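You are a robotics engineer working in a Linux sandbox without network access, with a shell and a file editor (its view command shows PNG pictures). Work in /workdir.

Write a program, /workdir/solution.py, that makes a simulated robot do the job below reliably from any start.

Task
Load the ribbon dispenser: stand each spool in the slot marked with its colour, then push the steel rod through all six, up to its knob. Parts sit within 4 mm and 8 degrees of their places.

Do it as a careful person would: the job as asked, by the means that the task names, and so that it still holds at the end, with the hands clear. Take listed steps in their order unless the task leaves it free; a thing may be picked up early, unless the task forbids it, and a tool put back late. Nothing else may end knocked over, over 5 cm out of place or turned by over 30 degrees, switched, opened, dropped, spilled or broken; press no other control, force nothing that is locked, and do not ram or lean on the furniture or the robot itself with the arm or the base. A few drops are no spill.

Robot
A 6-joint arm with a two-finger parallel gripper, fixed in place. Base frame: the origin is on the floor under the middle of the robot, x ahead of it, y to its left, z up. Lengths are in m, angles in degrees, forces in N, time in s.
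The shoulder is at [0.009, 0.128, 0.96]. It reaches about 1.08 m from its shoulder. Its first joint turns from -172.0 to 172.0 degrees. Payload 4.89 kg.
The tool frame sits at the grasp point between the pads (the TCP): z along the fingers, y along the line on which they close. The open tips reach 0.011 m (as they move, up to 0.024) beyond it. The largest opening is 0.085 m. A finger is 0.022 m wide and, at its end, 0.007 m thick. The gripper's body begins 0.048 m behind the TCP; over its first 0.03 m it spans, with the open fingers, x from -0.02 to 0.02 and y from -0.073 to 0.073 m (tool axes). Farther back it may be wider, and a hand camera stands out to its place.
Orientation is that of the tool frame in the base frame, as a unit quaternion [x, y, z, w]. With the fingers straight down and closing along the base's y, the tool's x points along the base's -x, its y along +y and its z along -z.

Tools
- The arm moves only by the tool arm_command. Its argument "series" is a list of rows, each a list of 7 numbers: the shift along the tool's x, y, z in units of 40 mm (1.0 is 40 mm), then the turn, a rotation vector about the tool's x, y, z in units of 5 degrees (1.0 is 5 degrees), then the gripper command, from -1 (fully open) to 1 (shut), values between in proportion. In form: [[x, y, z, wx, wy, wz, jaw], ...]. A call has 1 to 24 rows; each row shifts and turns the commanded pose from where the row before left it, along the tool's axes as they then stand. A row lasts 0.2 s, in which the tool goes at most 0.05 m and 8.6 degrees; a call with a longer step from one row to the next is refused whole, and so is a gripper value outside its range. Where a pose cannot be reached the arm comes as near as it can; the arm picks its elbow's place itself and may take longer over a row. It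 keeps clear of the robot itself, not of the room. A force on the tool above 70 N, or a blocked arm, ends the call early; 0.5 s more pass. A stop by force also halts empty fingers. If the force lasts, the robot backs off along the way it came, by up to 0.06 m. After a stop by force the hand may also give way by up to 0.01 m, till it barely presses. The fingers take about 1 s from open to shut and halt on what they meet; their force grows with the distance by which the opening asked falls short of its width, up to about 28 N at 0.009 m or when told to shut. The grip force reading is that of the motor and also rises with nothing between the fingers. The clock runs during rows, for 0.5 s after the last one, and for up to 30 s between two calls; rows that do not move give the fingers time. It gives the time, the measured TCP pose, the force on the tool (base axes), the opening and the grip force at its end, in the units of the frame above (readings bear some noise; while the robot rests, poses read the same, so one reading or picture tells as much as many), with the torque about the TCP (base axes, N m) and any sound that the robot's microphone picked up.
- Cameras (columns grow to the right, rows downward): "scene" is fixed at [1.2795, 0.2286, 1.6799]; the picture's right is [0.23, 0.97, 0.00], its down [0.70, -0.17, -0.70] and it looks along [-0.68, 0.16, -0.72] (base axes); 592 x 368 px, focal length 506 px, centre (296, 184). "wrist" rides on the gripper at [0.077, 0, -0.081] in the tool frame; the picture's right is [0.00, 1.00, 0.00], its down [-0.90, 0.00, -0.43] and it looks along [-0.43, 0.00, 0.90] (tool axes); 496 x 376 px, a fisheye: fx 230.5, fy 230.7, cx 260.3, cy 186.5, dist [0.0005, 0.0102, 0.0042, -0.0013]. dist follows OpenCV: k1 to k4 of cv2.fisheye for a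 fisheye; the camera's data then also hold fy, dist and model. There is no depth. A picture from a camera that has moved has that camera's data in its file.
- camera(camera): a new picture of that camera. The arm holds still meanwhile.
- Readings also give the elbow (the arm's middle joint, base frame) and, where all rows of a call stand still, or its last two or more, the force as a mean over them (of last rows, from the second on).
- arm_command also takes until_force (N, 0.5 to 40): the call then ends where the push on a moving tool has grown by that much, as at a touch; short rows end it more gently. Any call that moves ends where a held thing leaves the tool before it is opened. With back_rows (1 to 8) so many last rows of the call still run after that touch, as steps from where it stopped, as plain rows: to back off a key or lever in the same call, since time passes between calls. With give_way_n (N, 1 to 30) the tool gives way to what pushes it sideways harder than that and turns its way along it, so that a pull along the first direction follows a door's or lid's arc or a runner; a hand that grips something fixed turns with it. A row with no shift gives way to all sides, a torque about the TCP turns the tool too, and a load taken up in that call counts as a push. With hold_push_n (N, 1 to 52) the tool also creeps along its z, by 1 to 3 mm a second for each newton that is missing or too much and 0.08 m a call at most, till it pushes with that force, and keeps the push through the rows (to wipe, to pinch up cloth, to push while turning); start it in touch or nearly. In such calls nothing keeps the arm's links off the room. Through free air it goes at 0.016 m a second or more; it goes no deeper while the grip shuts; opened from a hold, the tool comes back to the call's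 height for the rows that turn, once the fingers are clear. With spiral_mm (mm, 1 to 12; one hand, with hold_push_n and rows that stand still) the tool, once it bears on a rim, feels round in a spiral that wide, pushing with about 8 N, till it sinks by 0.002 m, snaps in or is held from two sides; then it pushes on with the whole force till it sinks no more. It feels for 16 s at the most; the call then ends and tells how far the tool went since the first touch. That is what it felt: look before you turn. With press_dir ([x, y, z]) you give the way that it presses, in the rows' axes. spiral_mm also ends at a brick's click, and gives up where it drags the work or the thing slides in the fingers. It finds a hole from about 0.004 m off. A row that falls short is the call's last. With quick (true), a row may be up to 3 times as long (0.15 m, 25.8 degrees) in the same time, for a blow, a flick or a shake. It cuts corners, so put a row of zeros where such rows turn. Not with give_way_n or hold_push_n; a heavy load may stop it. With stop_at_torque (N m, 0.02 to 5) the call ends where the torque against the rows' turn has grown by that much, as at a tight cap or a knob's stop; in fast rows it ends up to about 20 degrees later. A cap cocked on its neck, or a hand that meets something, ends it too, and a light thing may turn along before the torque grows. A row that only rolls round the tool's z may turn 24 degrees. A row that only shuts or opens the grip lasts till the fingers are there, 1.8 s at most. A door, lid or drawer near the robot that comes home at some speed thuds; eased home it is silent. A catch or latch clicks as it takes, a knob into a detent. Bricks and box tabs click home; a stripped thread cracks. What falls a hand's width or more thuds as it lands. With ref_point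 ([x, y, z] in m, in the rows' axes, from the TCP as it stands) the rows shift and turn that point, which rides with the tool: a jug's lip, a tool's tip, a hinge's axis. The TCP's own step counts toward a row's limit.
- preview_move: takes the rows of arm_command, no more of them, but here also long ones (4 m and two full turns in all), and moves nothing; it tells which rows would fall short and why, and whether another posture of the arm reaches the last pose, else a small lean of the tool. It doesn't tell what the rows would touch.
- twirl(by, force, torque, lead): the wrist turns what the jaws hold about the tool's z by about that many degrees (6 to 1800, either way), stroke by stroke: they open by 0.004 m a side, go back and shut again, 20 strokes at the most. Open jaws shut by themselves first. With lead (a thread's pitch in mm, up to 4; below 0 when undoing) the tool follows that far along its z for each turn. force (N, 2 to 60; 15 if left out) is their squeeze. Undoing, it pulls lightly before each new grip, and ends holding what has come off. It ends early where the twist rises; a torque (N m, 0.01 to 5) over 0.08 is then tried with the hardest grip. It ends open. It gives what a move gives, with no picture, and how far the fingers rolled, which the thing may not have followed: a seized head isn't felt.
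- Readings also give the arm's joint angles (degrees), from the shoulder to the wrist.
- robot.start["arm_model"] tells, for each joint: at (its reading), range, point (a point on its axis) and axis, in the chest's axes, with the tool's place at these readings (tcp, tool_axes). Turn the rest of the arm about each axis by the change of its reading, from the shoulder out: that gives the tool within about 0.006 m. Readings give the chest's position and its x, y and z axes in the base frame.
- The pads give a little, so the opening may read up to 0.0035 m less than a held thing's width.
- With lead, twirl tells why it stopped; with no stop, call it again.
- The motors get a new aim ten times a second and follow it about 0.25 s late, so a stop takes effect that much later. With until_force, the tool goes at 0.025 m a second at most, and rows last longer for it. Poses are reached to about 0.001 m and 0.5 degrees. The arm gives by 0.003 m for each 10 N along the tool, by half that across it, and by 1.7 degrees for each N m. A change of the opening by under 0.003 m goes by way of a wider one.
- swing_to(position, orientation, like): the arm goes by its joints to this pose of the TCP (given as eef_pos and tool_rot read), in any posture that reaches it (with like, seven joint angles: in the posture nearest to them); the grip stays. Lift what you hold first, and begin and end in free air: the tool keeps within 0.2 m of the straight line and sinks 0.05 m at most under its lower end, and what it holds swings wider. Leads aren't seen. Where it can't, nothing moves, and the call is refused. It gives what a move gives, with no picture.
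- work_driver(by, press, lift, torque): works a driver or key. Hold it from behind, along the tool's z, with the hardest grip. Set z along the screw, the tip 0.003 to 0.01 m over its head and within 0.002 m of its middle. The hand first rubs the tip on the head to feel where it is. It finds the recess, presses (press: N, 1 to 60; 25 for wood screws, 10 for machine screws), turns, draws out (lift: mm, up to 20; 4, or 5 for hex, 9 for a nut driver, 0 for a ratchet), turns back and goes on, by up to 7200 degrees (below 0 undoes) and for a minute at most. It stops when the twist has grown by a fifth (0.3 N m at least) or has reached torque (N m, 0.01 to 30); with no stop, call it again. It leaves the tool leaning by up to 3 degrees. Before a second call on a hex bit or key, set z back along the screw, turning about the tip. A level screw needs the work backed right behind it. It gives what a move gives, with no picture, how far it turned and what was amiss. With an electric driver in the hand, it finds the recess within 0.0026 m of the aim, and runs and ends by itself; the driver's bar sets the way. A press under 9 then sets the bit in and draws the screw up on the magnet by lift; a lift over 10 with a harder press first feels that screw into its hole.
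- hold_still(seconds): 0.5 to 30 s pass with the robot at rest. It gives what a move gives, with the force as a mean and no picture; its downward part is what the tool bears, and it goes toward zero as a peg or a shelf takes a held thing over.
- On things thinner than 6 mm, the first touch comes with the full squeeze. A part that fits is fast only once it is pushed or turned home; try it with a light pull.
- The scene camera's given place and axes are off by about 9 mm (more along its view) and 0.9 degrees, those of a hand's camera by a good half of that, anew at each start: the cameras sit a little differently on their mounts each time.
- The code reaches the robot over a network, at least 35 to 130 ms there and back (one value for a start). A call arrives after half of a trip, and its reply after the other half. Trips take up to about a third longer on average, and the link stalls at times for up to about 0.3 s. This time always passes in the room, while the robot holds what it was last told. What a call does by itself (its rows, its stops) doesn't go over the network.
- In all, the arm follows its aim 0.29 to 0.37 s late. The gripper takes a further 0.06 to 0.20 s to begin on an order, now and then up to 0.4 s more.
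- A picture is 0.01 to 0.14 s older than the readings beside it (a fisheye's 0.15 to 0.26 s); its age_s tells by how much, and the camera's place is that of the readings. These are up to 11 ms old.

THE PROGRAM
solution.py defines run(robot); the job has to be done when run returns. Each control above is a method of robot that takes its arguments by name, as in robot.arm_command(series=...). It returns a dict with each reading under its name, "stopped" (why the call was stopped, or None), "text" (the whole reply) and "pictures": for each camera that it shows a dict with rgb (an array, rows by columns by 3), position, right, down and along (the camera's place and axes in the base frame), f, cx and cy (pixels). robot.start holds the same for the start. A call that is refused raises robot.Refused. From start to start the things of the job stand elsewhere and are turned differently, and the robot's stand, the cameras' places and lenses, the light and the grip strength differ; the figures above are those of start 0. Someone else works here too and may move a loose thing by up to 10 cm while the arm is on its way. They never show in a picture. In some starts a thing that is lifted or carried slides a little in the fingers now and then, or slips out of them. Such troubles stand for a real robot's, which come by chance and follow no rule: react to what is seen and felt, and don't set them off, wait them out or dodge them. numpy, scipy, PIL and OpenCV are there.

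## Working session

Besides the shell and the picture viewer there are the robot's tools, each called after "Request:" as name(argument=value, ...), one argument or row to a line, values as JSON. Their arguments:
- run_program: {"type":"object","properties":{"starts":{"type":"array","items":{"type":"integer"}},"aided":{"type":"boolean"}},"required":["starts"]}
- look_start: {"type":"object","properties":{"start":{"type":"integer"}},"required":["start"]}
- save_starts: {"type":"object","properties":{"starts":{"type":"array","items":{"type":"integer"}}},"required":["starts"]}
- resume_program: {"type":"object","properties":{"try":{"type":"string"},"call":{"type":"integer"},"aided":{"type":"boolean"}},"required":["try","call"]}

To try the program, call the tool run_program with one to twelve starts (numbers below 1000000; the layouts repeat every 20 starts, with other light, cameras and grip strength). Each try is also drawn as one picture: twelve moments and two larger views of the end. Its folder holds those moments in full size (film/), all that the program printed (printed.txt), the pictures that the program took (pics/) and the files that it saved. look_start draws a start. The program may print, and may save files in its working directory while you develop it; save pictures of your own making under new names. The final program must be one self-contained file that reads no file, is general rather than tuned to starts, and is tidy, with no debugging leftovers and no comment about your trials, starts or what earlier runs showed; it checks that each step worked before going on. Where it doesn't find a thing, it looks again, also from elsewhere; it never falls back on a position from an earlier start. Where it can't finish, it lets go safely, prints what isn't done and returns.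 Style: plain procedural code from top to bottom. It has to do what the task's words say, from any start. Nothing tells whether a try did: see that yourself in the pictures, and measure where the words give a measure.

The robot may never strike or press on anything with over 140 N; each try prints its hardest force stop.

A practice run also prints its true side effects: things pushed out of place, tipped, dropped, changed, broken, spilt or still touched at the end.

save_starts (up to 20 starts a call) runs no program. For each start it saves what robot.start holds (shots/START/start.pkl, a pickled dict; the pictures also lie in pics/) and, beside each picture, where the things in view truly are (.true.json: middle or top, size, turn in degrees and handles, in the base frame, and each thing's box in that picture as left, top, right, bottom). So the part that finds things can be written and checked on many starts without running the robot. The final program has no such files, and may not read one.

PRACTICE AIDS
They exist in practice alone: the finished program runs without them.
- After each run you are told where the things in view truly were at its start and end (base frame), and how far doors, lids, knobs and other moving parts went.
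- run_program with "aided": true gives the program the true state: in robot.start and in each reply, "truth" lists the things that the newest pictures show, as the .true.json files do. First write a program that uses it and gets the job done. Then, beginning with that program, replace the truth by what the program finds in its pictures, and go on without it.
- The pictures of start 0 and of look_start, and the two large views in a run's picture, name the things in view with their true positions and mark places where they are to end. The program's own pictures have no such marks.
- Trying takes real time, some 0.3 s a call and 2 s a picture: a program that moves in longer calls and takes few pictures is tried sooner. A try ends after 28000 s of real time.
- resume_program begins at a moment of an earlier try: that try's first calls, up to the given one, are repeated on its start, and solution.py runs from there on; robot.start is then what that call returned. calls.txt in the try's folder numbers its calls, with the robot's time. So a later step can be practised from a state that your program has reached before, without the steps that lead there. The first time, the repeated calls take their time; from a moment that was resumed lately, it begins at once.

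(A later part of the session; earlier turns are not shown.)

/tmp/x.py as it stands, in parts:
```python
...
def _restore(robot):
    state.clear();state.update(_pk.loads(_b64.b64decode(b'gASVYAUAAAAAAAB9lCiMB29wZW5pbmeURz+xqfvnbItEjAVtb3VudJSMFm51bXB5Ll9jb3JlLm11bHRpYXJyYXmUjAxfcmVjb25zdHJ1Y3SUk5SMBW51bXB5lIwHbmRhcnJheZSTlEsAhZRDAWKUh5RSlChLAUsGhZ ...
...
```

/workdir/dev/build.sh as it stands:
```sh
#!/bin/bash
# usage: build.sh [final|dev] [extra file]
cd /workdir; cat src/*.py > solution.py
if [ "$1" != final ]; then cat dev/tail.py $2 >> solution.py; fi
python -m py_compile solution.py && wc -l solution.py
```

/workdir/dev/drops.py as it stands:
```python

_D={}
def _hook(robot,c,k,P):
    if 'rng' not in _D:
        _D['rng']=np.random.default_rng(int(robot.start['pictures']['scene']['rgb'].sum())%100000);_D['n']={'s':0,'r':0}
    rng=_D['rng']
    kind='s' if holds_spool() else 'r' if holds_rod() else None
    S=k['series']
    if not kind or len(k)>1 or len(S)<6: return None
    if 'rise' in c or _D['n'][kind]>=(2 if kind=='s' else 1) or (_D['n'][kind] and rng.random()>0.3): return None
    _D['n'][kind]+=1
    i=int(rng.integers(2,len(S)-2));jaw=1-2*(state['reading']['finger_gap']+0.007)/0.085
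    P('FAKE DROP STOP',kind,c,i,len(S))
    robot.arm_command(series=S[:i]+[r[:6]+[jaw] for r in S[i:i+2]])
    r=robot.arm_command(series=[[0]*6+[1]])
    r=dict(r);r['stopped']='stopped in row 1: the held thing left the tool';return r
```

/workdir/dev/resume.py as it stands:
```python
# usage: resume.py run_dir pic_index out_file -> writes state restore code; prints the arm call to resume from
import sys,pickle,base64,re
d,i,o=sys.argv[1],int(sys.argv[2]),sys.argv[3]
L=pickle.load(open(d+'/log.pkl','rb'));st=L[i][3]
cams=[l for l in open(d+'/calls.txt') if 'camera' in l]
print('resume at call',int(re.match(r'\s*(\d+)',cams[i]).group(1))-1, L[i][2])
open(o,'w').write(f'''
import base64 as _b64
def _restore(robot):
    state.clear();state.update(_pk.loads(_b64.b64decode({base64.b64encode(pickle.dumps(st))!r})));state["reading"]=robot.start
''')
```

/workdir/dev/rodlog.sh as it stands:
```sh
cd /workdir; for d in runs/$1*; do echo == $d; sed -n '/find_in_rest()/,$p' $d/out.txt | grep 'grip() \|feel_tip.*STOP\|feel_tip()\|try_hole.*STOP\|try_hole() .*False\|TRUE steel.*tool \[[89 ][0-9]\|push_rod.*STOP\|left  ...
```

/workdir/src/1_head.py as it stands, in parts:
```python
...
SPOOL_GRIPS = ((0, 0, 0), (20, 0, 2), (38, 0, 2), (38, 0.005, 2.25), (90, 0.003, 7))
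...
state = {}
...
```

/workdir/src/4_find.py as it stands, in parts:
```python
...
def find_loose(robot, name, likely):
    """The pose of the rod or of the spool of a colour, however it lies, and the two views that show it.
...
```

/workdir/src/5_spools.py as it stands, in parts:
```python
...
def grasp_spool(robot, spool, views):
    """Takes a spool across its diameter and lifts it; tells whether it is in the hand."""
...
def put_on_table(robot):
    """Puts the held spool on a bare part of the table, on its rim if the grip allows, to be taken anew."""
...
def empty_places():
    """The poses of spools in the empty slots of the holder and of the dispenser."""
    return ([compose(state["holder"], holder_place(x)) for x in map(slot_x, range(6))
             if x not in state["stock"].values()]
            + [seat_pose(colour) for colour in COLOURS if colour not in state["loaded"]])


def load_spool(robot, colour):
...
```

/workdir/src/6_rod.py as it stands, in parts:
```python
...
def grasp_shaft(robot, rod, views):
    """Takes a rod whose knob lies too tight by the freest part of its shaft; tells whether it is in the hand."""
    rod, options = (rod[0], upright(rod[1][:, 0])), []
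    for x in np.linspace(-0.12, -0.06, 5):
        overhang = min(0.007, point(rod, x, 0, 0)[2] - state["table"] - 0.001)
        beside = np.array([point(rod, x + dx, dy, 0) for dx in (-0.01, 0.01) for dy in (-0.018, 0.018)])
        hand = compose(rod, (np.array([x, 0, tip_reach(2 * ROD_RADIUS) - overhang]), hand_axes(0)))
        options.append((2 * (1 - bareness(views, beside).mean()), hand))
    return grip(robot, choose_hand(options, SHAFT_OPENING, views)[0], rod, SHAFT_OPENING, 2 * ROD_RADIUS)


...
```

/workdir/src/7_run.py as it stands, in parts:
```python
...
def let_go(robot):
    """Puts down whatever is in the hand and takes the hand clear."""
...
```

Request:
resume_program(
  try="019_start33",
  call=127,
  aided=true,
)

```text
start 33: the program ran to its end; ended at 663 s after 95 calls; force stops 0; side effects: none; picture: runs/033_start33/film.png
truly, at the start (base frame, m): ribbon dispenser middle [0.402, 0.482, 0.733], turned 28.0 degrees; red spool middle [0.69, 0.449, 0.736], turned -91.0 degrees; gold spool middle [0.742, 0.448, 0.736], turned -91.0 degrees; green spool middle [0.612, 0.45, 0.736], turned -91.0 degrees; pink spool middle [0.716, 0.448, 0.736], turned -91.0 degrees; blue spool middle [0.638, 0.449, 0.736], turned -91.0 degrees; white spool middle [0.664, 0.449, 0.736], turned -91.0 degrees; steel rod middle [0.384, 0.358, 0.725], turned -98.0 degrees; tally counter clear key middle [0.36, 0.642, 0.755], slid to -0.0 (shut 0.0, open 0.005); tally counter count key middle [0.394, 0.642, 0.755], slid to -0.0 (shut 0.0, open 0.005); tally counter middle [0.38, 0.63, 0.728], turned 180.0 degrees; small dish middle [0.38, 0.76, 0.718], turned 180.0 degrees; marker cap middle [0.37, 0.86, 0.714], turned 150.0 degrees
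truly, at the end (base frame, m): ribbon dispenser middle [0.401, 0.481, 0.733], turned 28.0 degrees; red spool middle [0.345, 0.451, 0.746], turned 118.0 degrees; gold spool middle [0.368, 0.463, 0.746], turned 118.0 degrees; green spool middle [0.39, 0.476, 0.746], turned -62.0 degrees; pink spool middle [0.413, 0.487, 0.746], turned 119.0 degrees; blue spool middle [0.436, 0.501, 0.746], turned -62.0 degrees; white spool middle [0.457, 0.512, 0.746], turned -62.0 degrees; steel rod middle [0.413, 0.488, 0.745], turned 118.0 degrees; tally counter count key middle [0.394, 0.642, 0.755], slid to -0.0 (shut 0.0, open 0.005); tally counter clear key middle [0.36, 0.642, 0.755], slid to -0.0 (shut 0.0, open 0.005); tally counter middle [0.38, 0.63, 0.728], turned 180.0 degrees; kitchen scale tare button middle [0.64, 0.594, 0.724], slid to -0.0 (shut 0.0, open 0.002); kitchen scale middle [0.585, 0.68, 0.714], turned 0.0 degrees; rod rest middle [0.383, 0.358, 0.716], turned -8.0 degrees; spool holder middle [0.677, 0.451, 0.714], turned -1.0 degrees; small dish middle [0.38, 0.76, 0.718], turned 180.0 degrees
truly, parts that move: tally counter clear key slides from 0 (shut) to 5 (open) mm: -0 at the start, -0 to -0 on the way, -0 at the end; tally counter count key slides from 0 (shut) to 5 (open) mm: -0 at the start, -0 to -0 on the way, -0 at the end; kitchen scale tare button slides from 0 (shut) to 2 (open) mm: -0 at the start, -0 to -0 on the way, -0 at the end
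```

```bash
cd /workdir && grep -E "find_loose\(|grasp_(rod|shaft)\(|put_rod_back\(|rake_rod\(|enter_rod\(|TRUE steel" runs/033_start33/out.txt | cut -c1-150; grep -n "PIC" runs/019_start44/out.txt | sed -n 11,17p;  python dev/resume.py runs/019_start44 13 /tmp/x.py && cat >> /tmp/x.py <<'E'
def _run(robot):
    global SPOOL_GRIPS
    _restore(robot);state.setdefault('failed grips',[])
    keep=SPOOL_GRIPS;SPOOL_GRIPS=keep[-1:]
    grasp_spool(robot,*find_loose(robot,'white',empty_places()));SPOOL_GRIPS=keep;put_on_table(robot)
    load_spool(robot,'white');let_go(robot)
E
dev/build.sh dev /tmp/x.py
```

```text
     TRUE steel rod [0.485, 0.516, 0.766] -136.0 122 tool [-45.4  56.4 210.5]
  find_loose(rod) [thread_rod<_run] -> (<[548.3 555.8 718.2] 32.6 -32.2>, ({}, {})) 13.0s 
  grasp_rod() [thread_rod<_run] -> False 0.1s 
  find_loose(rod) [thread_rod<_run] -> (<[548.  557.6 721.5] 32.8 -31.9>, ({}, {})) 25.8s 
  grasp_rod() [thread_rod<_run] -> False 0.1s 
  find_loose(rod) [thread_rod<_run] -> (<[548.4 556.  718.3] 32.6 -32.2>, ({}, {})) 15.3s 
  grasp_shaft() [thread_rod<_run] -> True 0.0s 
  put_rod_back() [thread_rod<_run] -> None 0.0s 
     TRUE steel rod [0.503, 0.503, 0.761] 147.0 118 tool [-42.4  12.6 216.3]
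  find_loose(rod) [thread_rod<_run] -> (<[563.1 553.9 718. ] 40.4 -28.1>, ({}, {})) 15.2s 
  grasp_rod() [thread_rod<_run] -> False 0.1s 
  find_loose(rod) [thread_rod<_run] -> (<[563.1 553.9 717.3] 40.5 -28.1>, ({}, {})) 26.9s 
  grasp_shaft() [thread_rod<_run] -> True 0.0s 
     TRUE steel rod [0.384, 0.358, 0.802] 82.0 90 tool [13.8  0.3 15.9]
  put_rod_back() [thread_rod<_run] -> None 0.3s 
     TRUE steel rod [0.384, 0.359, 0.725] 82.0 90 tool [-84.   17.8 241.1]
  find_loose(rod) [thread_rod<_run] -> (<[472.5 345.6 725.7] -8.4 -2.0>, ({}, {})) 13.7s 
  grasp_rod() [thread_rod<_run] -> True 0.0s 
     TRUE steel rod [0.465, 0.514, 0.826] 130.0 103 tool [90.   0.1 17.9]
  enter_rod() [thread_rod<_run] -> True 0.9s 
     TRUE steel rod [0.413, 0.488, 0.745] 118.0 90 tool [-4.3 81.6 91.6]
63:PIC 10 look<look_at<overviews
77:PIC 11 look<look_at<find_loose
79:PIC 12 look<look_at<find_loose
92:PIC 13 look<look_at<overviews
106:PIC 14 look<look_at<find_loose
108:PIC 15 look<look_at<find_loose
119:PIC 16 look<look_at<stand_on_table
resume at call 39 look<look_at<overviews
1419 solution.py
```

```bash
cd /workdir && grep -vE "soundness|^PIC|knob_gap" runs/033_start33/out.txt | grep -B6 -A6 "grasp_shaft()" | cut -c1-220
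```

```text
  find_loose(rod) [thread_rod<_run] -> (<[548.4 556.  718.3] 32.6 -32.2>, ({}, {})) 15.3s 
  choose_hand() [grasp_shaft<thread_rod<_run] -> (<[513.2 533.4 764.5] -147.4 32.2>) 0.0s 
t461.5 move<travel<lower n12 [512.7 533.5 820.1] err[-0.5  0.1  0. ] F[0.1, -0.42, 0.19] gap15.5 
t465.2 move<lower<grip n15 [513.6 534.5 764.3] err[ 0.4  1.1 -0.2] F[0.19, 0.1, -0.1] gap15.5 
t466.4 set_opening<grip<grasp_shaft n1 [513.7 534.5 764.4] err F[-0.03, -0.22, 0.08] gap7.6 
  grip() [grasp_shaft<thread_rod<_run] -> True 0.0s <[-59.1  -0.   17.2] -179.8 -0.1>
  grasp_shaft() [thread_rod<_run] -> True 0.0s 
t468.5 move<rise<travel n8 [513.9 533.4 819.3] err[ 0.7 -0.2 -0.8] F[0.3, -0.19, -1.05] gap0.2 STOP stopped in row 8: the held thing left the tool; the commanded pose is 
t469.8 set_opening<release<put_rod_back n1 [513.9 533.4 819.3] err F[-0.08, 0.2, -0.07] gap28.9 
t472.1 move<release<put_rod_back n8 [516.9 534.6 838.6] err[ 0.1 -0.6 -0.6] F[-0.14, 0.06, 0.08] gap28.9 
  put_rod_back() [thread_rod<_run] -> None 0.0s 
t475.3 move<travel<look_at n13 [516.5 518.1 980.8] err[-0.4 -0.5  0.7] F[0.08, 0.05, -0.17] gap84.7 
     TRUE steel rod [0.503, 0.503, 0.761] 147.0 118 tool [-42.4  12.6 216.3]
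--
  find_loose(rod) [thread_rod<_run] -> (<[563.1 553.9 717.3] 40.5 -28.1>, ({}, {})) 26.9s 
  choose_hand() [grasp_shaft<thread_rod<_run] -> (<[518.9 516.1 767.4] -139.5 28.1>) 0.0s 
t553.4 move<travel<lower n12 [518.3 515.5 820.3] err[-0.6 -0.6  0.2] F[-0.36, 0.02, -0.04] gap15.2 
t556.9 move<lower<grip n14 [518.7 516.1 768.2] err[-0.2  0.   0.8] F[0.03, 0.1, -0.08] gap15.2 
t558.1 set_opening<grip<grasp_shaft n1 [518.8 516.1 768.2] err F[0.33, 0.23, 0.05] gap7.9 
  grip() [grasp_shaft<thread_rod<_run] -> True 0.0s <[-75.4   0.   17.3] 179.9 -0.1>
  grasp_shaft() [thread_rod<_run] -> True 0.0s 
t560.4 move<rise<travel n8 [519.3 515.2 819.6] err[ 0.5 -0.9 -0.5] F[-0.11, 0.06, -0.64] gap7.8 
t563.9 move<travel<put_rod_back n14 [397.6 355.8 817.9] err[-0.7 -0.1 -2.2] F[0.36, 0.06, -0.57] gap7.8 
     TRUE steel rod [0.384, 0.358, 0.802] 82.0 90 tool [13.8  0.3 15.9]
  follow_stand(rest) [put_rod_back<thread_rod<_run] -> True 0.1s <[383.5 357.8 705.1] -8.0 0.0>
  choose_hand() [rolled_clear<put_rod_back<thread_rod] -> (<[398.  355.8 742.6] 171.9 0.1>, <[472.6 345.2 725.1] -8.0 0.0>) 0.0s 
t566.3 move<travel<lower n7 [397.4 355.7 819.5] err[-0.6 -0.1 -0.6] F[0.15, -0.23, -0.88] gap7.8 
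```

Request:
resume_program(
  try="019_start44",
  call=39,
  aided=true,
)

```text
start 44: the program ran to its end; ended at 632 s after 109 calls; force stops 0; side effects: none; picture: runs/034_start44/film.png
truly, at the start (base frame, m): ribbon dispenser middle [0.537, 0.525, 0.733], turned 2.0 degrees; red spool middle [0.713, 0.42, 0.736], turned -100.0 degrees; gold spool middle [0.765, 0.411, 0.736], turned -100.0 degrees; green spool middle [0.637, 0.434, 0.736], turned -100.0 degrees; pink spool middle [0.739, 0.415, 0.736], turned -100.0 degrees; blue spool middle [0.662, 0.429, 0.736], turned -100.0 degrees; white spool middle [0.688, 0.425, 0.736], turned -100.0 degrees; steel rod middle [0.45, 0.417, 0.725], turned -103.0 degrees; rod rest middle [0.449, 0.417, 0.716], turned -13.0 degrees; spool holder middle [0.701, 0.421, 0.714], turned -10.0 degrees; tally counter clear key middle [0.41, 0.692, 0.755], slid to -0.0 (shut 0.0, open 0.005); tally counter count key middle [0.444, 0.692, 0.755], slid to -0.0 (shut 0.0, open 0.005); tally counter middle [0.43, 0.68, 0.728], turned 180.0 degrees
truly, at the end (base frame, m): ribbon dispenser middle [0.537, 0.525, 0.733], turned 2.0 degrees; red spool middle [0.713, 0.42, 0.736], turned -100.0 degrees; gold spool middle [0.765, 0.411, 0.736], turned -100.0 degrees; green spool middle [0.637, 0.434, 0.736], turned -100.0 degrees; pink spool middle [0.739, 0.415, 0.736], turned -100.0 degrees; blue spool middle [0.662, 0.428, 0.736], turned 80.0 degrees; white spool middle [0.601, 0.527, 0.746], turned -88.0 degrees; steel rod middle [0.45, 0.417, 0.725], turned -103.0 degrees; kitchen scale tare button middle [0.69, 0.644, 0.724], slid to -0.0 (shut 0.0, open 0.002); spool holder middle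 [0.701, 0.421, 0.714], turned -10.0 degrees; rod rest middle [0.449, 0.417, 0.716], turned -13.0 degrees; tally counter count key middle [0.444, 0.692, 0.755], slid to -0.0 (shut 0.0, open 0.005); kitchen scale middle [0.635, 0.73, 0.714], turned 0.0 degrees; tally counter middle [0.43, 0.68, 0.728], turned 180.0 degrees; tally counter clear key middle [0.41, 0.692, 0.755], slid to -0.0 (shut 0.0, open 0.005); tied ribbon middle [0.829, 0.75, 0.713], its own corners [[0.821, 0.73, 0.716], [0.834, 0.743, 0.712], [0.873, 0.814, 0.709], [0.821, 0.73, 0.713]], 100% lying open
truly, parts that move: tally counter clear key slides from 0 (shut) to 5 (open) mm: -0 at the start, -0 to -0 on the way, -0 at the end; tally counter count key slides from 0 (shut) to 5 (open) mm: -0 at the start, -0 to -0 on the way, -0 at the end; kitchen scale tare button slides from 0 (shut) to 2 (open) mm: -0 at the start, -0 to -0 on the way, -0 at the end
```

```bash
cd /workdir && grep -E "find_loose\(|put_on_table\(|grasp_spool\(|seat_spool\(|STOP|grip\(|TRUE white" runs/034_start44/out.txt | cut -c1-170; sed -i 's/np.linspace(-0.12, -0.06, 5)/np.linspace(-0.115, -0.055, 5)/; s/options.append((2 \* (1 - bareness(views, beside).mean()), hand))/options.append((2 * (1 - bareness(views, beside).mean()) + 30 * abs(x + 0.085), hand))/; s/overhang = min(0.007, point/overhang = min(0.009, point/' src/6_rod.py; dev/build.sh dev dev/drops.py
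```

```text
     TRUE white spool [0.581, 0.527, 0.744] 88.0 0 tool [-91.4  23.  220.8]
  find_loose(white) [_run] -> (<[580.6 526.7 744.3] -118.9 -89.5>, ({}, {})) 31.5s 
  grip() [grasp_spool<_run] -> True 0.0s <[-1.   0.  11.6] -42.1 89.9>
  grasp_spool() [_run] -> True 0.0s 
     TRUE white spool [0.58, 0.493, 0.846] 165.0 0 tool [-1.4  0.  11.9]
     TRUE white spool [0.546, 0.526, 0.846] 75.0 1 tool [-1.3 -0.2 12.1]
t195.2 move<lower<put_on_table n24 [429.6 585.4 727.1] err[-0.6 -0.3  2.9] F[0.0, 0.3, 0.2] gap54.0 STOP stopped in row 23: the force on the tool changed by as much as wa
  put_on_table() [_run] -> None 0.4s 
     TRUE white spool [0.43, 0.587, 0.715] 165.0 0 tool [-86.   -0.2 251.4]
  find_loose(white) [load_spool<_run] -> (<[429.5 586.8 715.3] -168.0 -89.3>, ({}, {})) 41.2s 
t261.0 move<lower<grip n24 [422.3 587.4 742.6] err[-0.2 -0.  16.7] F[-0.5, -0.7, 0.8] gap68.8 STOP stopped in row 20: the force on the tool changed by as much as was ask
  grip() [grasp_spool<load_spool<_run] -> False 0.0s <[-1.   0.  11.6] -42.1 89.9>
  grasp_spool() [load_spool<_run] -> False 0.5s 
  find_loose(white) [load_spool<_run] -> (<[429.6 586.8 714.9] 172.7 -89.3>, ({}, {})) 35.3s 
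t325.5 move<lower<grip n24 [423.5 591.1 742.4] err[-0.1  0.7 16.9] F[-0.5, -0.5, 0.8] gap68.8 STOP stopped in row 20: the force on the tool changed by as much as was ask
  grip() [grasp_spool<load_spool<_run] -> False 0.0s <[-1.   0.  11.6] -42.1 89.9>
  grasp_spool() [load_spool<_run] -> False 0.5s 
  find_loose(white) [load_spool<_run] -> (<[429.4 586.9 715.3] 168.8 -89.3>, ({}, {})) 39.9s 
t391.5 move<lower<grip n24 [426.6 594.2 741. ] err[-0.1  0.8 15.1] F[0.3, 0.2, -0.3] gap68.8 STOP stopped in row 20: the force on the tool changed by as much as was ask
  grip() [grasp_spool<load_spool<_run] -> False 0.0s <[-1.   0.  11.6] -42.1 89.9>
  grasp_spool() [load_spool<_run] -> False 0.5s 
  find_loose(white) [load_spool<_run] -> (<[429.6 586.8 715. ] -171.1 -89.4>, ({}, {})) 30.9s 
  grip() [grasp_spool<load_spool<_run] -> True 0.0s <[-0.4  0.  11.7] -32.4 89.9>
  grasp_spool() [load_spool<_run] -> True 0.5s 
     TRUE white spool [0.428, 0.553, 0.847] -91.0 1 tool [-0.4 -0.1 11.5]
     TRUE white spool [0.394, 0.588, 0.847] 180.0 1 tool [-0.4  0.3 11.4]
t468.6 move<lower<put_on_table n24 [398.1 557.9 726.8] err[-0.6  0.6  2.5] F[0.2, -0.1, 1.0] gap53.8 STOP stopped in row 23: the force on the tool changed by as much as w
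  put_on_table() [load_spool<_run] -> None 0.6s 
     TRUE white spool [0.399, 0.558, 0.715] 180.0 0 tool [-83.2   0.1 252.8]
  find_loose(white) [load_spool<_run] -> (<[398.6 557.9 715.2] -108.0 -89.8>, ({}, {})) 31.6s 
  grip() [grasp_spool<load_spool<_run] -> True 0.0s <[-4.3  0.  12.3] -0.3 -38.0>
  grasp_spool() [load_spool<_run] -> True 0.4s 
     TRUE white spool [0.393, 0.529, 0.846] 89.0 52 tool [-4.7  0.6 12.9]
     TRUE white spool [0.362, 0.558, 0.847] -1.0 52 tool [-4.3 -0.3 11.9]
t553.3 move<lower<put_on_table n22 [363.  517.4 739.2] err[0.5 0.3 2.5] F[-0.73, -0.03, 4.69] gap54.0 STOP stopped in row 22: the force on the tool changed by as much as 
  put_on_table() [load_spool<_run] -> None 0.6s 
     TRUE white spool [0.365, 0.529, 0.732] 0.0 90 tool [-91.1  -1.8 232.6]
  find_loose(white) [load_spool<_run] -> (<[365.1 528.9 732.9] 89.7 0.4>, ({}, {})) 31.1s 
  grip() [grasp_spool<load_spool<_run] -> True 0.0s <[0.9 0.  8.5] -0.2 -0.1>
  grasp_spool() [load_spool<_run] -> True 0.0s 
     TRUE white spool [0.602, 0.529, 0.811] -81.0 90 tool [0.6 0.5 9.6]
  seat_spool() [load_spool<_run] -> True 0.0s 
     TRUE white spool [0.601, 0.527, 0.746] -88.0 90 tool [ 2.4 -1.3 75. ]
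1425 solution.py
```

Request:
run_program(
  starts=[60,62,65,66,70,72,74,77],
  aided=true,
)

```text
start 60: the program ran to its end; ended at 713 s after 242 calls; force stops 0; side effects: tally key was pressed out of turn; picture: runs/035_start60/film.png
truly, at the start (base frame, m): ribbon dispenser middle [0.428, 0.533, 0.733], turned 165.0 degrees; red spool middle [0.726, 0.473, 0.736], turned -67.0 degrees; gold spool middle [0.774, 0.493, 0.736], turned -67.0 degrees; green spool middle [0.654, 0.442, 0.736], turned -67.0 degrees; pink spool middle [0.75, 0.483, 0.736], turned -67.0 degrees; blue spool middle [0.678, 0.452, 0.736], turned -67.0 degrees; white spool middle [0.702, 0.462, 0.736], turned -67.0 degrees; steel rod middle [0.464, 0.384, 0.725], turned -90.0 degrees; rod rest middle [0.463, 0.383, 0.716], turned 0.0 degrees; tally counter clear key middle [0.41, 0.692, 0.755], slid to -0.0 (shut 0.0, open 0.005); tally counter count key middle [0.444, 0.692, 0.755], slid to -0.0 (shut 0.0, open 0.005); tally counter middle [0.43, 0.68, 0.728], turned 180.0 degrees; spool holder middle [0.714, 0.467, 0.714], turned 23.0 degrees
truly, at the end (base frame, m): ribbon dispenser middle [0.517, 0.484, 0.733], turned 166.0 degrees; red spool middle [0.58, 0.468, 0.746], turned -105.0 degrees; gold spool middle [0.554, 0.476, 0.746], turned -105.0 degrees; green spool middle [0.529, 0.481, 0.746], turned 76.0 degrees; pink spool middle [0.503, 0.487, 0.746], turned -104.0 degrees; blue spool middle [0.479, 0.494, 0.746], turned 76.0 degrees; white spool middle [0.454, 0.501, 0.746], turned 75.0 degrees; steel rod middle [0.504, 0.488, 0.745], turned 76.0 degrees; tally counter count key middle [0.444, 0.692, 0.755], slid to -0.0 (shut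 0.0, open 0.005); tally counter clear key middle [0.41, 0.692, 0.755], slid to -0.0 (shut 0.0, open 0.005); tally counter middle [0.43, 0.68, 0.728], turned 180.0 degrees; rod rest middle [0.462, 0.382, 0.716], turned -2.0 degrees; kitchen scale tare button middle [0.69, 0.644, 0.724], slid to -0.0 (shut 0.0, open 0.002); small dish middle [0.43, 0.81, 0.718], turned 180.0 degrees; kitchen scale middle [0.635, 0.73, 0.714], turned 0.0 degrees; spool holder middle [0.714, 0.467, 0.714], turned 23.0 degrees
truly, parts that move: tally counter clear key slides from 0 (shut) to 5 (open) mm: -0 at the start, -0 to -0 on the way, -0 at the end; tally counter count key slides from 0 (shut) to 5 (open) mm: -0 at the start, -0 to 3.8 on the way, -0 at the end; kitchen scale tare button slides from 0 (shut) to 2 (open) mm: -0 at the start, -0 to -0 on the way, -0 at the end
Done: six spools stand in their slots and the rod is in up to its knob.

start 62: the program ran to its end; ended at 556 s after 185 calls; force stops 0; side effects: none; picture: runs/035_start62/film.png
truly, at the start (base frame, m): ribbon dispenser middle [0.423, 0.593, 0.733], turned 174.0 degrees; red spool middle [0.679, 0.593, 0.736], turned -73.0 degrees; gold spool middle [0.729, 0.608, 0.736], turned -73.0 degrees; green spool middle [0.604, 0.569, 0.736], turned -73.0 degrees; pink spool middle [0.704, 0.6, 0.736], turned -73.0 degrees; blue spool middle [0.629, 0.577, 0.736], turned -73.0 degrees; white spool middle [0.654, 0.585, 0.736], turned -73.0 degrees; steel rod middle [0.463, 0.478, 0.725], turned -77.0 degrees; rod rest middle [0.462, 0.477, 0.716], turned 13.0 degrees; spool holder middle [0.667, 0.588, 0.714], turned 17.0 degrees
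truly, at the end (base frame, m): ribbon dispenser middle [0.424, 0.593, 0.733], turned 174.0 degrees; red spool middle [0.488, 0.586, 0.746], turned -96.0 degrees; gold spool middle [0.462, 0.589, 0.746], turned -96.0 degrees; green spool middle [0.436, 0.592, 0.746], turned -96.0 degrees; pink spool middle [0.41, 0.594, 0.746], turned -96.0 degrees; blue spool middle [0.384, 0.598, 0.746], turned -96.0 degrees; white spool middle [0.359, 0.6, 0.746], turned 84.0 degrees; steel rod middle [0.41, 0.594, 0.745], turned 83.0 degrees; tally counter clear key middle [0.36, 0.742, 0.755], slid to -0.0 (shut 0.0, open 0.005); tally counter count key middle [0.394, 0.742, 0.755], slid to -0.0 (shut 0.0, open 0.005); tally counter middle [0.38, 0.73, 0.728], turned 180.0 degrees; rod rest middle [0.462, 0.48, 0.716], turned 9.0 degrees; small dish middle [0.38, 0.86, 0.718], turned 180.0 degrees; kitchen scale middle [0.585, 0.78, 0.714], turned 0.0 degrees; kitchen scale tare button middle [0.64, 0.694, 0.724], slid to -0.0 (shut 0.0, open 0.002); spool holder middle [0.667, 0.588, 0.714], turned 17.0 degrees
truly, parts that move: tally counter count key slides from 0 (shut) to 5 (open) mm: -0 at the start, -0 to -0 on the way, -0 at the end; tally counter clear key slides from 0 (shut) to 5 (open) mm: -0 at the start, -0 to -0 on the way, -0 at the end; kitchen scale tare button slides from 0 (shut) to 2 (open) mm: -0 at the start, -0 to -0 on the way, -0 at the end
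Done: six spools stand in their slots and the rod is in up to its knob.

start 65: the program ran to its end; ended at 597 s after 192 calls; force stops 0; side effects: none; picture: runs/035_start65/film.png
truly, at the start (base frame, m): ribbon dispenser middle [0.305, 0.661, 0.733], turned 177.0 degrees; red spool middle [0.471, 0.531, 0.736], turned -95.0 degrees; gold spool middle [0.523, 0.527, 0.736], turned -95.0 degrees; green spool middle [0.394, 0.537, 0.736], turned -95.0 degrees; pink spool middle [0.497, 0.529, 0.736], turned -95.0 degrees; blue spool middle [0.42, 0.535, 0.736], turned -95.0 degrees; white spool middle [0.446, 0.533, 0.736], turned -95.0 degrees; steel rod middle [0.254, 0.58, 0.725], turned -95.0 degrees
truly, at the end (base frame, m): ribbon dispenser middle [0.309, 0.661, 0.733], turned 177.0 degrees; red spool middle [0.373, 0.658, 0.746], turned -93.0 degrees; gold spool middle [0.347, 0.659, 0.746], turned -93.0 degrees; green spool middle [0.321, 0.661, 0.746], turned -93.0 degrees; pink spool middle [0.295, 0.662, 0.746], turned -94.0 degrees; blue spool middle [0.269, 0.664, 0.746], turned -93.0 degrees; white spool middle [0.244, 0.665, 0.746], turned 87.0 degrees; steel rod middle [0.295, 0.661, 0.745], turned 83.0 degrees; tally counter clear key middle [0.21, 0.792, 0.755], slid to -0.0 (shut 0.0, open 0.005); tally counter count key middle [0.244, 0.792, 0.755], slid to -0.0 (shut 0.0, open 0.005); tally counter middle [0.23, 0.78, 0.728], turned 180.0 degrees; rod rest middle [0.247, 0.574, 0.716], turned 2.0 degrees; small dish middle [0.23, 0.91, 0.718], turned 180.0 degrees; kitchen scale middle [0.435, 0.83, 0.714], turned 0.0 degrees; kitchen scale tare button middle [0.49, 0.744, 0.724], slid to -0.0 (shut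 0.0, open 0.002); spool holder middle [0.459, 0.533, 0.714], turned -4.0 degrees
truly, parts that move: kitchen scale tare button slides from 0 (shut) to 2 (open) mm: -0 at the start, -0 to -0 on the way, -0 at the end; tally counter count key slides from 0 (shut) to 5 (open) mm: -0 at the start, -0 to -0 on the way, -0 at the end; tally counter clear key slides from 0 (shut) to 5 (open) mm: -0 at the start, -0 to -0 on the way, -0 at the end
Done: six spools stand in their slots and the rod is in up to its knob.

start 66: the program ran to its end; ended at 667 s after 160 calls; force stops 0; side effects: none; picture: runs/035_start66/film.png
truly, at the start (base frame, m): ribbon dispenser middle [0.44, 0.617, 0.733], turned -11.0 degrees; red spool middle [0.682, 0.576, 0.736], turned -73.0 degrees; gold spool middle [0.732, 0.591, 0.736], turned -73.0 degrees; green spool middle [0.607, 0.554, 0.736], turned -73.0 degrees; pink spool middle [0.707, 0.584, 0.736], turned -73.0 degrees; blue spool middle [0.632, 0.561, 0.736], turned -73.0 degrees; white spool middle [0.657, 0.569, 0.736], turned -73.0 degrees; steel rod middle [0.422, 0.521, 0.725], turned -97.0 degrees; rod rest middle [0.421, 0.52, 0.716], turned -7.0 degrees
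truly, at the end (base frame, m): 
truly, parts that move: tally counter count key slides from 0 (shut) to 5 (open) mm: -0 at the start, -0 to -0 on the way, -0 at the end; tally counter clear key slides from 0 (shut) to 5 (open) mm: -0 at the start, -0 to -0 on the way, -0 at the end; kitchen scale tare button slides from 0 (shut) to 2 (open) mm: -0 at the start, -0 to -0 on the way, -0 at the end
Not done (the white spool could not be put into its slot). Not in place: red spool, gold spool, green spool, pink spool, blue spool, white spool, rod.

start 70: the program ran to its end; ended at 657 s after 205 calls; force stops 0; side effects: none; picture: runs/035_start70/film.png
truly, at the start (base frame, m): ribbon dispenser middle [0.219, 0.538, 0.733], turned 35.0 degrees; red spool middle [0.487, 0.534, 0.736], turned -116.0 degrees; gold spool middle [0.534, 0.511, 0.736], turned -116.0 degrees; green spool middle [0.417, 0.568, 0.736], turned -116.0 degrees; pink spool middle [0.51, 0.522, 0.736], turned -116.0 degrees; blue spool middle [0.44, 0.557, 0.736], turned -116.0 degrees; white spool middle [0.464, 0.545, 0.736], turned -116.0 degrees; steel rod middle [0.243, 0.395, 0.725], turned -91.0 degrees; rod rest middle [0.242, 0.394, 0.716], turned -1.0 degrees; spool holder middle [0.475, 0.539, 0.714], turned -26.0 degrees
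truly, at the end (base frame, m): ribbon dispenser middle [0.219, 0.538, 0.733], turned 35.0 degrees; red spool middle [0.166, 0.501, 0.746], turned -55.0 degrees; gold spool middle [0.187, 0.516, 0.746], turned -55.0 degrees; green spool middle [0.209, 0.531, 0.746], turned -55.0 degrees; pink spool middle [0.23, 0.544, 0.746], turned 125.0 degrees; blue spool middle [0.25, 0.56, 0.746], turned -55.0 degrees; white spool middle [0.274, 0.574, 0.746], turned -55.0 degrees; steel rod middle [0.231, 0.545, 0.745], turned 125.0 degrees; tally counter count key middle [0.244, 0.692, 0.755], slid to -0.0 (shut 0.0, open 0.005); tally counter clear key middle [0.21, 0.692, 0.755], slid to -0.0 (shut 0.0, open 0.005); tally counter middle [0.23, 0.68, 0.728], turned 180.0 degrees; kitchen scale middle [0.435, 0.73, 0.714], turned 0.0 degrees; kitchen scale tare button middle [0.49, 0.644, 0.724], slid to -0.0 (shut 0.0, open 0.002); spool holder middle [0.476, 0.54, 0.714], turned -26.0 degrees; small dish middle [0.23, 0.81, 0.718], turned 180.0 degrees; rod rest middle [0.242, 0.395, 0.716], turned -1.0 degrees
truly, parts that move: kitchen scale tare button slides from 0 (shut) to 2 (open) mm: -0 at the start, -0 to -0 on the way, -0 at the end; tally counter count key slides from 0 (shut) to 5 (open) mm: -0 at the start, -0 to -0 on the way, -0 at the end; tally counter clear key slides from 0 (shut) to 5 (open) mm: -0 at the start, -0 to -0 on the way, -0 at the end
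Done: six spools stand in their slots and the rod is in up to its knob.

start 72: the program ran to its end; ended at 654 s after 219 calls; force stops 0; side effects: none; picture: runs/035_start72/film.png
truly, at the start (base frame, m): ribbon dispenser middle [0.383, 0.547, 0.733], turned -5.0 degrees; red spool middle [0.646, 0.49, 0.736], turned -90.0 degrees; gold spool middle [0.698, 0.49, 0.736], turned -90.0 degrees; green spool middle [0.568, 0.49, 0.736], turned -90.0 degrees; pink spool middle [0.672, 0.49, 0.736], turned -90.0 degrees; blue spool middle [0.594, 0.49, 0.736], turned -90.0 degrees; white spool middle [0.62, 0.49, 0.736], turned -90.0 degrees; steel rod middle [0.428, 0.456, 0.725], turned -87.0 degrees; tally counter clear key middle [0.36, 0.742, 0.755], slid to -0.0 (shut 0.0, open 0.005); tally counter count key middle [0.394, 0.742, 0.755], slid to -0.0 (shut 0.0, open 0.005); tally counter middle [0.38, 0.73, 0.728], turned 180.0 degrees; rod rest middle [0.427, 0.455, 0.716], turned 3.0 degrees
truly, at the end (base frame, m): ribbon dispenser middle [0.382, 0.547, 0.733], turned -5.0 degrees; red spool middle [0.317, 0.554, 0.746], turned -95.0 degrees; gold spool middle [0.344, 0.551, 0.746], turned -95.0 degrees; green spool middle [0.37, 0.548, 0.746], turned 85.0 degrees; pink spool middle [0.396, 0.547, 0.746], turned -95.0 degrees; blue spool middle [0.421, 0.543, 0.746], turned 85.0 degrees; white spool middle [0.447, 0.54, 0.746], turned 85.0 degrees; steel rod middle [0.395, 0.546, 0.745], turned 85.0 degrees; rod rest middle [0.424, 0.449, 0.716], turned -1.0 degrees; tally counter count key middle [0.394, 0.742, 0.755], slid to -0.0 (shut 0.0, open 0.005); spool holder middle [0.633, 0.489, 0.714], turned 0.0 degrees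; tally counter clear key middle [0.36, 0.742, 0.755], slid to -0.0 (shut 0.0, open 0.005); tally counter middle [0.38, 0.73, 0.728], turned 180.0 degrees; kitchen scale tare button middle [0.64, 0.694, 0.724], slid to -0.0 (shut 0.0, open 0.002); kitchen scale middle [0.585, 0.78, 0.714], turned 0.0 degrees; small dish middle [0.38, 0.86, 0.718], turned 180.0 degrees
truly, parts that move: tally counter clear key slides from 0 (shut) to 5 (open) mm: -0 at the start, -0 to -0 on the way, -0 at the end; tally counter count key slides from 0 (shut) to 5 (open) mm: -0 at the start, -0 to -0 on the way, -0 at the end; kitchen scale tare button slides from 0 (shut) to 2 (open) mm: -0 at the start, -0 to -0 on the way, -0 at the end
Done: six spools stand in their slots and the rod is in up to its knob.

start 74: the program ran to its end; ended at 527 s after 112 calls; force stops 0; side effects: rib white on the floor; picture: runs/035_start74/film.png
truly, at the start (base frame, m): ribbon dispenser middle [0.301, 0.452, 0.733], turned -8.0 degrees; red spool middle [0.526, 0.431, 0.736], turned -119.0 degrees; gold spool middle [0.572, 0.406, 0.736], turned -119.0 degrees; green spool middle [0.457, 0.468, 0.736], turned -119.0 degrees; pink spool middle [0.549, 0.418, 0.736], turned -119.0 degrees; blue spool middle [0.48, 0.456, 0.736], turned -119.0 degrees; white spool middle [0.503, 0.443, 0.736], turned -119.0 degrees; steel rod middle [0.271, 0.355, 0.725], turned -99.0 degrees
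truly, at the end (base frame, m): ribbon dispenser middle [0.301, 0.452, 0.733], turned -8.0 degrees; red spool middle [0.526, 0.431, 0.736], turned -119.0 degrees; gold spool middle [0.572, 0.406, 0.736], turned -119.0 degrees; green spool middle [0.458, 0.468, 0.736], turned -119.0 degrees; pink spool middle [0.549, 0.419, 0.736], turned -119.0 degrees; blue spool middle [0.48, 0.456, 0.736], turned -119.0 degrees; steel rod middle [0.271, 0.355, 0.725], turned -99.0 degrees; gold elastic cord middle [0.674, 0.652, 0.71]; ribbon bow middle [0.677, 0.685, 0.713], turned 175.0 degrees; tied ribbon middle [0.769, 0.683, 0.714], its own corners [[0.777, 0.703, 0.716], [0.764, 0.69, 0.712], [0.732, 0.619, 0.709], [0.777, 0.703, 0.713]], 100% lying open; tied ribbon middle [0.678, 0.7, 0.713], its own corners [[0.67, 0.681, 0.716], [0.683, 0.693, 0.712], [0.722, 0.765, 0.709], [0.67, 0.681, 0.713]], 100% lying open; bow tray middle [0.77, 0.695, 0.722], turned -178.0 degrees; ribbon bow middle [0.77, 0.699, 0.713], turned -4.0 degrees; gold elastic cord middle [0.772, 0.732, 0.71]; kitchen scale tare button middle [0.54, 0.594, 0.724], slid to -0.0 (shut 0.0, open 0.002); ribbon bow middle [0.864, 0.686, 0.713], turned -173.0 degrees
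truly, parts that move: tally counter count key slides from 0 (shut) to 5 (open) mm: -0 at the start, -0 to -0 on the way, -0 at the end; kitchen scale tare button slides from 0 (shut) to 2 (open) mm: -0 at the start, -0 to -0 on the way, -0 at the end; tally counter clear key slides from 0 (shut) to 5 (open) mm: -0 at the start, -0 to -0 on the way, -0 at the end
Not done (the white spool was not found). Not in place: red spool, gold spool, green spool, pink spool, blue spool, white spool, rod.

start 77: the program ran to its end; ended at 626 s after 202 calls; force stops 0; side effects: none; picture: runs/035_start77/film.png
truly, at the start (base frame, m): ribbon dispenser middle [0.318, 0.535, 0.733], turned 9.0 degrees; red spool middle [0.544, 0.51, 0.736], turned -117.0 degrees; gold spool middle [0.59, 0.486, 0.736], turned -117.0 degrees; green spool middle [0.474, 0.545, 0.736], turned -117.0 degrees; pink spool middle [0.567, 0.498, 0.736], turned -117.0 degrees; blue spool middle [0.497, 0.533, 0.736], turned -117.0 degrees; white spool middle [0.521, 0.522, 0.736], turned -117.0 degrees; steel rod middle [0.366, 0.403, 0.725], turned -97.0 degrees; rod rest middle [0.365, 0.402, 0.716], turned -7.0 degrees; spool holder middle [0.532, 0.515, 0.714], turned -27.0 degrees
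truly, at the end (base frame, m): ribbon dispenser middle [0.318, 0.535, 0.733], turned 9.0 degrees; red spool middle [0.253, 0.525, 0.746], turned -81.0 degrees; gold spool middle [0.279, 0.529, 0.746], turned -81.0 degrees; green spool middle [0.305, 0.534, 0.746], turned -81.0 degrees; pink spool middle [0.331, 0.538, 0.746], turned -81.0 degrees; blue spool middle [0.357, 0.542, 0.746], turned -82.0 degrees; white spool middle [0.381, 0.545, 0.746], turned -81.0 degrees; steel rod middle [0.331, 0.537, 0.745], turned -84.0 degrees; tally counter count key middle [0.294, 0.692, 0.755], slid to -0.0 (shut 0.0, open 0.005); spool holder middle [0.533, 0.516, 0.714], turned -27.0 degrees; kitchen scale tare button middle [0.54, 0.644, 0.724], slid to -0.0 (shut 0.0, open 0.002); tally counter clear key middle [0.26, 0.692, 0.755], slid to -0.0 (shut 0.0, open 0.005); tally counter middle [0.28, 0.68, 0.728], turned 180.0 degrees; rod rest middle [0.365, 0.402, 0.716], turned -4.0 degrees; kitchen scale middle [0.485, 0.73, 0.714], turned 0.0 degrees; small dish middle [0.28, 0.81, 0.718], turned 180.0 degrees
truly, parts that move: tally counter count key slides from 0 (shut) to 5 (open) mm: -0 at the start, -0 to -0 on the way, -0 at the end; tally counter clear key slides from 0 (shut) to 5 (open) mm: -0 at the start, -0 to -0 on the way, -0 at the end; kitchen scale tare button slides from 0 (shut) to 2 (open) mm: -0 at the start, -0 to -0 on the way, -0 at the end
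Done: six spools stand in their slots and the rod is in up to its knob.
```

```bash
cd /workdir && grep -nE "FAKE|find_loose\(|put_on_table\(|grasp_(rod|shaft)\(|rake_rod\(|enter_rod\(|put_rod_back\(|STOP|-> False|TRUE (steel|ribbon)" runs/035_start60/out.txt | cut -c1-175 | sed 's/stopped in row//; s/the force on the tool changed.*/force/' | head -70
```

```text
3:     TRUE ribbon dispenser [0.428, 0.533, 0.733] 165.0 0 tool [-106.1  127.5  227.1]
10:     TRUE steel rod [0.464, 0.384, 0.725] -90.0 90 tool [ 35.9  91.8 273.2]
21:     TRUE ribbon dispenser [0.507, 0.488, 0.733] 165.0 0 tool [ 14.6 -84.6 102.8]
69:FAKE DROP STOP s move<travel<carry_spool 4 16
70:t80.2 move<travel<carry_spool n16 [575.2 482.5 820.7] err[131.  -21.4   0.7] F[0.21, -0.06, -0.1] gap0.0 STOP  1: the held thing left the tool
97:  find_loose(white) [load_spool<do_job] -> (<[660.1 565.5 731.8] 155.8 -0.2>, ({}, {})) 30.8s 
221:FAKE DROP STOP s move<travel<carry_spool 7 16
222:t265.4 move<travel<carry_spool n16 [556.3 487.8 818.9] err[61.3 -2.8 -1.1] F[-0.07, 0.12, 0.22] gap0.1 STOP  1: the held thing left the tool
242:  find_loose(pink) [load_spool<do_job] -> (<[638.7 497.8 722.9] -67.3 -70.9>, ({}, {})) 14.6s 
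258:t324.5 move<lower<put_on_table n21 [516.9 595.7 741.9] err[0.2 0.7 5.1] F[-0.73, 0.39, 2.68] gap53.0 STOP  21: force
261:  put_on_table() [load_spool<do_job] -> None 0.6s 
286:  find_loose(pink) [load_spool<do_job] -> (<[522.4 590.6 731.6] 135.1 0.1>, ({}, {})) 21.5s 
365:  grasp_rod() [thread_rod<do_job] -> True 0.0s 
367:FAKE DROP STOP r move<travel<look_at 20 24
368:t457.1 move<travel<look_at n24 [367.4 516.1 820.3] err[ 15.5 -11.7   0.3] F[0.08, 0.0, 0.02] gap0.2 STOP  1: the held thing left the tool
371:     TRUE steel rod [0.454, 0.433, 0.712] 66.0 88 tool [ 90.6  65.1 136. ]
374:  enter_rod() [thread_rod<do_job] -> False 0.6s 
393:  find_loose(rod) [thread_rod<do_job] -> (<[372.7 470.9 715.3] 154.4 2.0>, ({}, {})) 13.1s 
402:  grasp_rod() [thread_rod<do_job] -> True 0.0s 
404:t503.8 move<travel<look_at n8 [353.1 526.9 820.2] err[ 1.2 -1.1  0.2] F[0.35, -0.78, 0.32] gap0.0 STOP  8: the held thing left the tool; the commanded pose i
407:     TRUE steel rod [0.436, 0.461, 0.712] 65.0 88 tool [ 67.8  42.7 130.1]
410:  enter_rod() [thread_rod<do_job] -> False 0.5s 
429:  find_loose(rod) [thread_rod<do_job] -> (<[354.2 499.5 721. ] 153.3 2.7>, ({}, {})) 12.9s 
438:  grasp_rod() [thread_rod<do_job] -> True 0.0s 
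442:     TRUE steel rod [0.441, 0.504, 0.824] 65.0 105 tool [90.5  0.3 19.7]
447:t558.0 move<feel_tip<enter_rod n24 [262.8 551.7 795. ] err[ 0.3 -0.1 17.7] F[0.5, 0.0, -0.9] gap19.5 STOP  18: force
454:t571.0 move<try_hole<enter_rod n9 [252.5 555.  763. ] err[ 0.4  0.5 -8.3] F[0.5, 1.0, -1.1] gap19.5 STOP  4: force
456:  enter_rod() [thread_rod<do_job] -> True 0.8s 
459:t579.7 move<push_rod<thread_rod n19 [356.3 526.3 762.1] err[-53.4  13.2   0.8] F[-0.2, 0.8, -0.4] gap19.5 STOP  6: force
461:t583.5 move<push_rod<thread_rod n18 [360.  525.3 761.1] err[-49.7  12.2  -0.2] F[1.0, 0.5, 0.3] gap19.5 STOP  5: force
463:t587.5 move<push_rod<thread_rod n17 [362.7 525.6 760.7] err[-47.   12.5  -0.6] F[0.2, 0.1, -0.2] gap19.5 STOP  6: force
471:     TRUE ribbon dispenser [0.515, 0.485, 0.733] 165.0 0 tool [ 39.  100.4  87.1]
478:     TRUE steel rod [0.463, 0.384, 0.801] -92.0 92 tool [91.1 -0.5 19. ]
483:t611.5 move<lower<put_rod_back n21 [551.6 379.2 745. ] err[0.5 0.8 4.7] F[0.0, 0.3, 1.3] gap19.5 STOP  20: force
486:  put_rod_back() [thread_rod<do_job] -> None 0.4s 
490:     TRUE steel rod [0.46, 0.381, 0.725] -92.0 90 tool [-83.2  95.4 241.7]
506:  find_loose(rod) [thread_rod<do_job] -> (<[549.6 378.4 724.8] -1.6 -2.5>, ({}, {})) 12.0s 
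514:  grasp_rod() [thread_rod<do_job] -> True 0.0s 
519:     TRUE steel rod [0.441, 0.504, 0.826] 63.0 102 tool [90.2  0.7 17.5]
524:t667.7 move<feel_tip<enter_rod n24 [270.5 549.6 804.5] err[ 0.1  0.1 28.6] F[0.8, 1.0, -0.1] gap19.6 STOP  14: force
528:t674.0 move<feel_tip<enter_rod n12 [269.5 549.3 790.9] err[ 0.1 -0.4 15.1] F[-0.1, 0.9, -0.1] gap19.6 STOP  7: force
535:t687.0 move<try_hole<enter_rod n9 [259.4 553.3 761.6] err[ 0.2  0.9 -8.2] F[0.1, -0.1, -1.1] gap19.6 STOP  3: force
537:  enter_rod() [thread_rod<do_job] -> True 0.6s 
547:     TRUE ribbon dispenser [0.517, 0.484, 0.733] 166.0 0 tool [ -8.1 -95.6 103. ]
552:     TRUE steel rod [0.504, 0.488, 0.745] 76.0 90 tool [ -5.5 -82.   91.3]
```

```bash
cd /workdir && grep -nE "FAKE|find_loose\(|put_on_table\(|choose_hand|STOP|lower<grip|TRUE (white|ribbon)" runs/035_start66/out.txt | cut -c1-175 | sed 's/stopped in row//; s/the force on the tool changed.*/force/' | head -50
```

```text
3:     TRUE ribbon dispenser [0.44, 0.617, 0.733] -11.0 0 tool [-118.7   82.1  224.4]
9:     TRUE white spool [0.657, 0.569, 0.736] -73.0 90 tool [ -72.2 -135.   234.1]
53:  choose_hand() [grasp_spool<load_spool<do_job] -> (<[657.  568.8 744.9] -163.4 0.0>, <[657.  568.8 735.9] -163.4 0.0>) 0.0s 
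55:t62.4 move<lower<grip n20 [656.7 568.9 743.3] err[-0.3  0.1 -1.6] F[0.07, -0.15, 0.13] gap69.3 
60:FAKE DROP STOP s move<travel<carry_spool 3 12
61:t71.4 move<travel<carry_spool n12 [560.6 592.2 820.2] err[ 56.9 -11.8   0.3] F[0.08, 0.0, -0.03] gap0.2 STOP  1: the held thing left the tool
64:     TRUE white spool [0.573, 0.669, 0.715] 17.0 180 tool [-159.7  -10.9  230.5]
88:  find_loose(white) [load_spool<do_job] -> (<[573.2 669.2 714.4] -139.2 -89.3>, ({}, {})) 32.9s 
89:  choose_hand() [grasp_spool<load_spool<do_job] -> (<[573.3 669.3 726.3] -165.0 0.6>, <[573.2 669.2 714.4] -139.2 -89.3>) 0.4s 
91:t124.7 move<lower<grip n24 [572.6 668.9 725.3] err[-0.7 -0.4 -1. ] F[0.07, -0.16, -0.07] gap69.2 
98:     TRUE white spool [0.572, 0.635, 0.848] 92.0 179 tool [-0.4 -0.5 10.4]
101:     TRUE white spool [0.538, 0.669, 0.847] 2.0 179 tool [-1.2  0.2 10.5]
102:  choose_hand() [put_on_table<load_spool<do_job] -> (<[571.5 638.8 726.2] -180.0 0.0>) 0.0s 
104:t146.9 move<lower<put_on_table n24 [570.5 637.9 725.6] err[-1.  -0.9  2.4] F[-0.32, -1.2, 3.78] gap53.9 STOP  24: force
107:  put_on_table() [load_spool<do_job] -> None 0.5s 
133:  find_loose(white) [load_spool<do_job] -> (<[571.3 637.6 714.7] -131.1 -89.7>, ({}, {})) 33.1s 
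134:  choose_hand() [grasp_spool<load_spool<do_job] -> (<[571.4 637.6 726.7] 179.9 0.2>, <[571.3 637.6 714.7] -131.1 -89.7>) 0.4s 
136:t205.3 move<lower<grip n24 [570.8 637.1 727.7] err[-0.6 -0.5  1. ] F[0.21, -0.12, -0.21] gap68.8 
141:FAKE DROP STOP s move<travel<look_at 14 18
142:t216.6 move<travel<look_at n18 [573.1 602.6 859.5] err[0.7 0.1 1.5] F[-0.18, 0.11, 0.06] gap0.0 STOP  1: the held thing left the tool
145:     TRUE white spool [0.574, 0.608, 0.715] 88.0 180 tool [ -6.1  -3.  142.6]
148:  put_on_table() [load_spool<do_job] -> None 0.2s 
174:  find_loose(white) [load_spool<do_job] -> (<[574.4 608.5 714.7] -57.3 -89.8>, ({}, {})) 29.4s 
175:  choose_hand() [grasp_spool<load_spool<do_job] -> (<[574.4 608.5 726.7] 165.1 -0.1>, <[574.4 608.5 714.7] -57.3 -89.8>) 0.5s 
177:t273.5 move<lower<grip n24 [574.2 607.4 727.1] err[-0.2 -1.1  0.4] F[-0.18, -0.07, -0.27] gap69.6 
184:     TRUE white spool [0.573, 0.574, 0.846] -168.0 180 tool [-0.1  0.1 12.1]
187:     TRUE white spool [0.538, 0.608, 0.846] 103.0 180 tool [ 0.4  0.3 12.9]
188:  choose_hand() [put_on_table<load_spool<do_job] -> (<[484.  698.4 727.4] 180.0 -0.0>) 0.0s 
190:t296.8 move<lower<put_on_table n24 [483.1 698.5 727.3] err[-0.9  0.1  2.9] F[-0.53, -0.15, 2.1] gap53.4 STOP  24: force
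193:  put_on_table() [load_spool<do_job] -> None 0.5s 
196:     TRUE white spool [0.483, 0.699, 0.715] 99.0 180 tool [-84.7   0.2 252.1]
220:  find_loose(white) [load_spool<do_job] -> (<[483.1 698.6 714.4] -136.7 -89.3>, ({}, {})) 32.6s 
221:  choose_hand() [grasp_spool<load_spool<do_job] -> (<[478.1 703.7 724.9] -44.4 52.0>, <[483.1 698.6 714.4] 43.3 89.3>) 0.4s 
224:t352.1 move<lower<grip n24 [470.3 697.7 818.6] err[-7.8 -6.  93.7] F[0.6, -0.8, -0.1] gap69.4 
225:t353.1 move<lower<grip n1 [470.4 697.8 818.3] err[-7.7 -5.9 93.4] F[-0.11, -0.11, -0.52] gap69.4 
255:  find_loose(white) [load_spool<do_job] -> (<[483.1 698.5 714.2] -144.4 -89.4>, ({}, {})) 31.0s 
256:  choose_hand() [grasp_spool<load_spool<do_job] -> (<[483.2 698.6 726.2] -165.0 0.6>, <[483.1 698.5 714.2] -144.4 -89.4>) 0.3s 
258:t405.4 move<lower<grip n24 [484.5 698.6 727.7] err[ 1.3 -0.   1.5] F[0.08, 0.0, 0.09] gap69.4 
267:     TRUE white spool [0.521, 0.71, 0.715] 100.0 180 tool [-98.4 -37.2 249. ]
291:  find_loose(white) [load_spool<do_job] -> (<[521.4 709.4 714.3] -121.6 -89.6>, ({}, {})) 32.0s 
292:  choose_hand() [grasp_spool<load_spool<do_job] -> (<[515.3 712.9 724.9] -29.0 52.0>, <[521.4 709.4 714.3] 58.4 89.6>) 0.3s 
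324:  find_loose(white) [load_spool<do_job] -> (<[521.5 709.4 714.4] -158.4 -89.3>, ({}, {})) 29.7s 
325:  choose_hand() [grasp_spool<load_spool<do_job] -> (<[521.7 709.4 726.4] -167.2 0.7>, <[521.5 709.4 714.4] -158.4 -89.3>) 0.3s 
327:t514.0 move<lower<grip n24 [522.7 710.5 726.7] err[1.  1.1 0.3] F[-0.31, 0.16, -0.02] gap69.6 
334:     TRUE white spool [0.522, 0.674, 0.846] 177.0 179 tool [ 1.3  0.5 12. ]
337:     TRUE white spool [0.486, 0.71, 0.847] 88.0 179 tool [ 1.5 -0.4 11.4]
338:  choose_hand() [put_on_table<load_spool<do_job] -> (<[583.4 679.6 727.3] -180.0 0.0>) 0.0s 
340:t536.4 move<lower<put_on_table n24 [583.3 679.7 727.2] err[-0.1  0.1  2.9] F[0.01, -0.13, 1.03] gap54.1 STOP  24: force
343:  put_on_table() [load_spool<do_job] -> None 0.4s 
346:     TRUE white spool [0.582, 0.679, 0.715] 87.0 180 tool [-114.9  -27.7  243.4]
```

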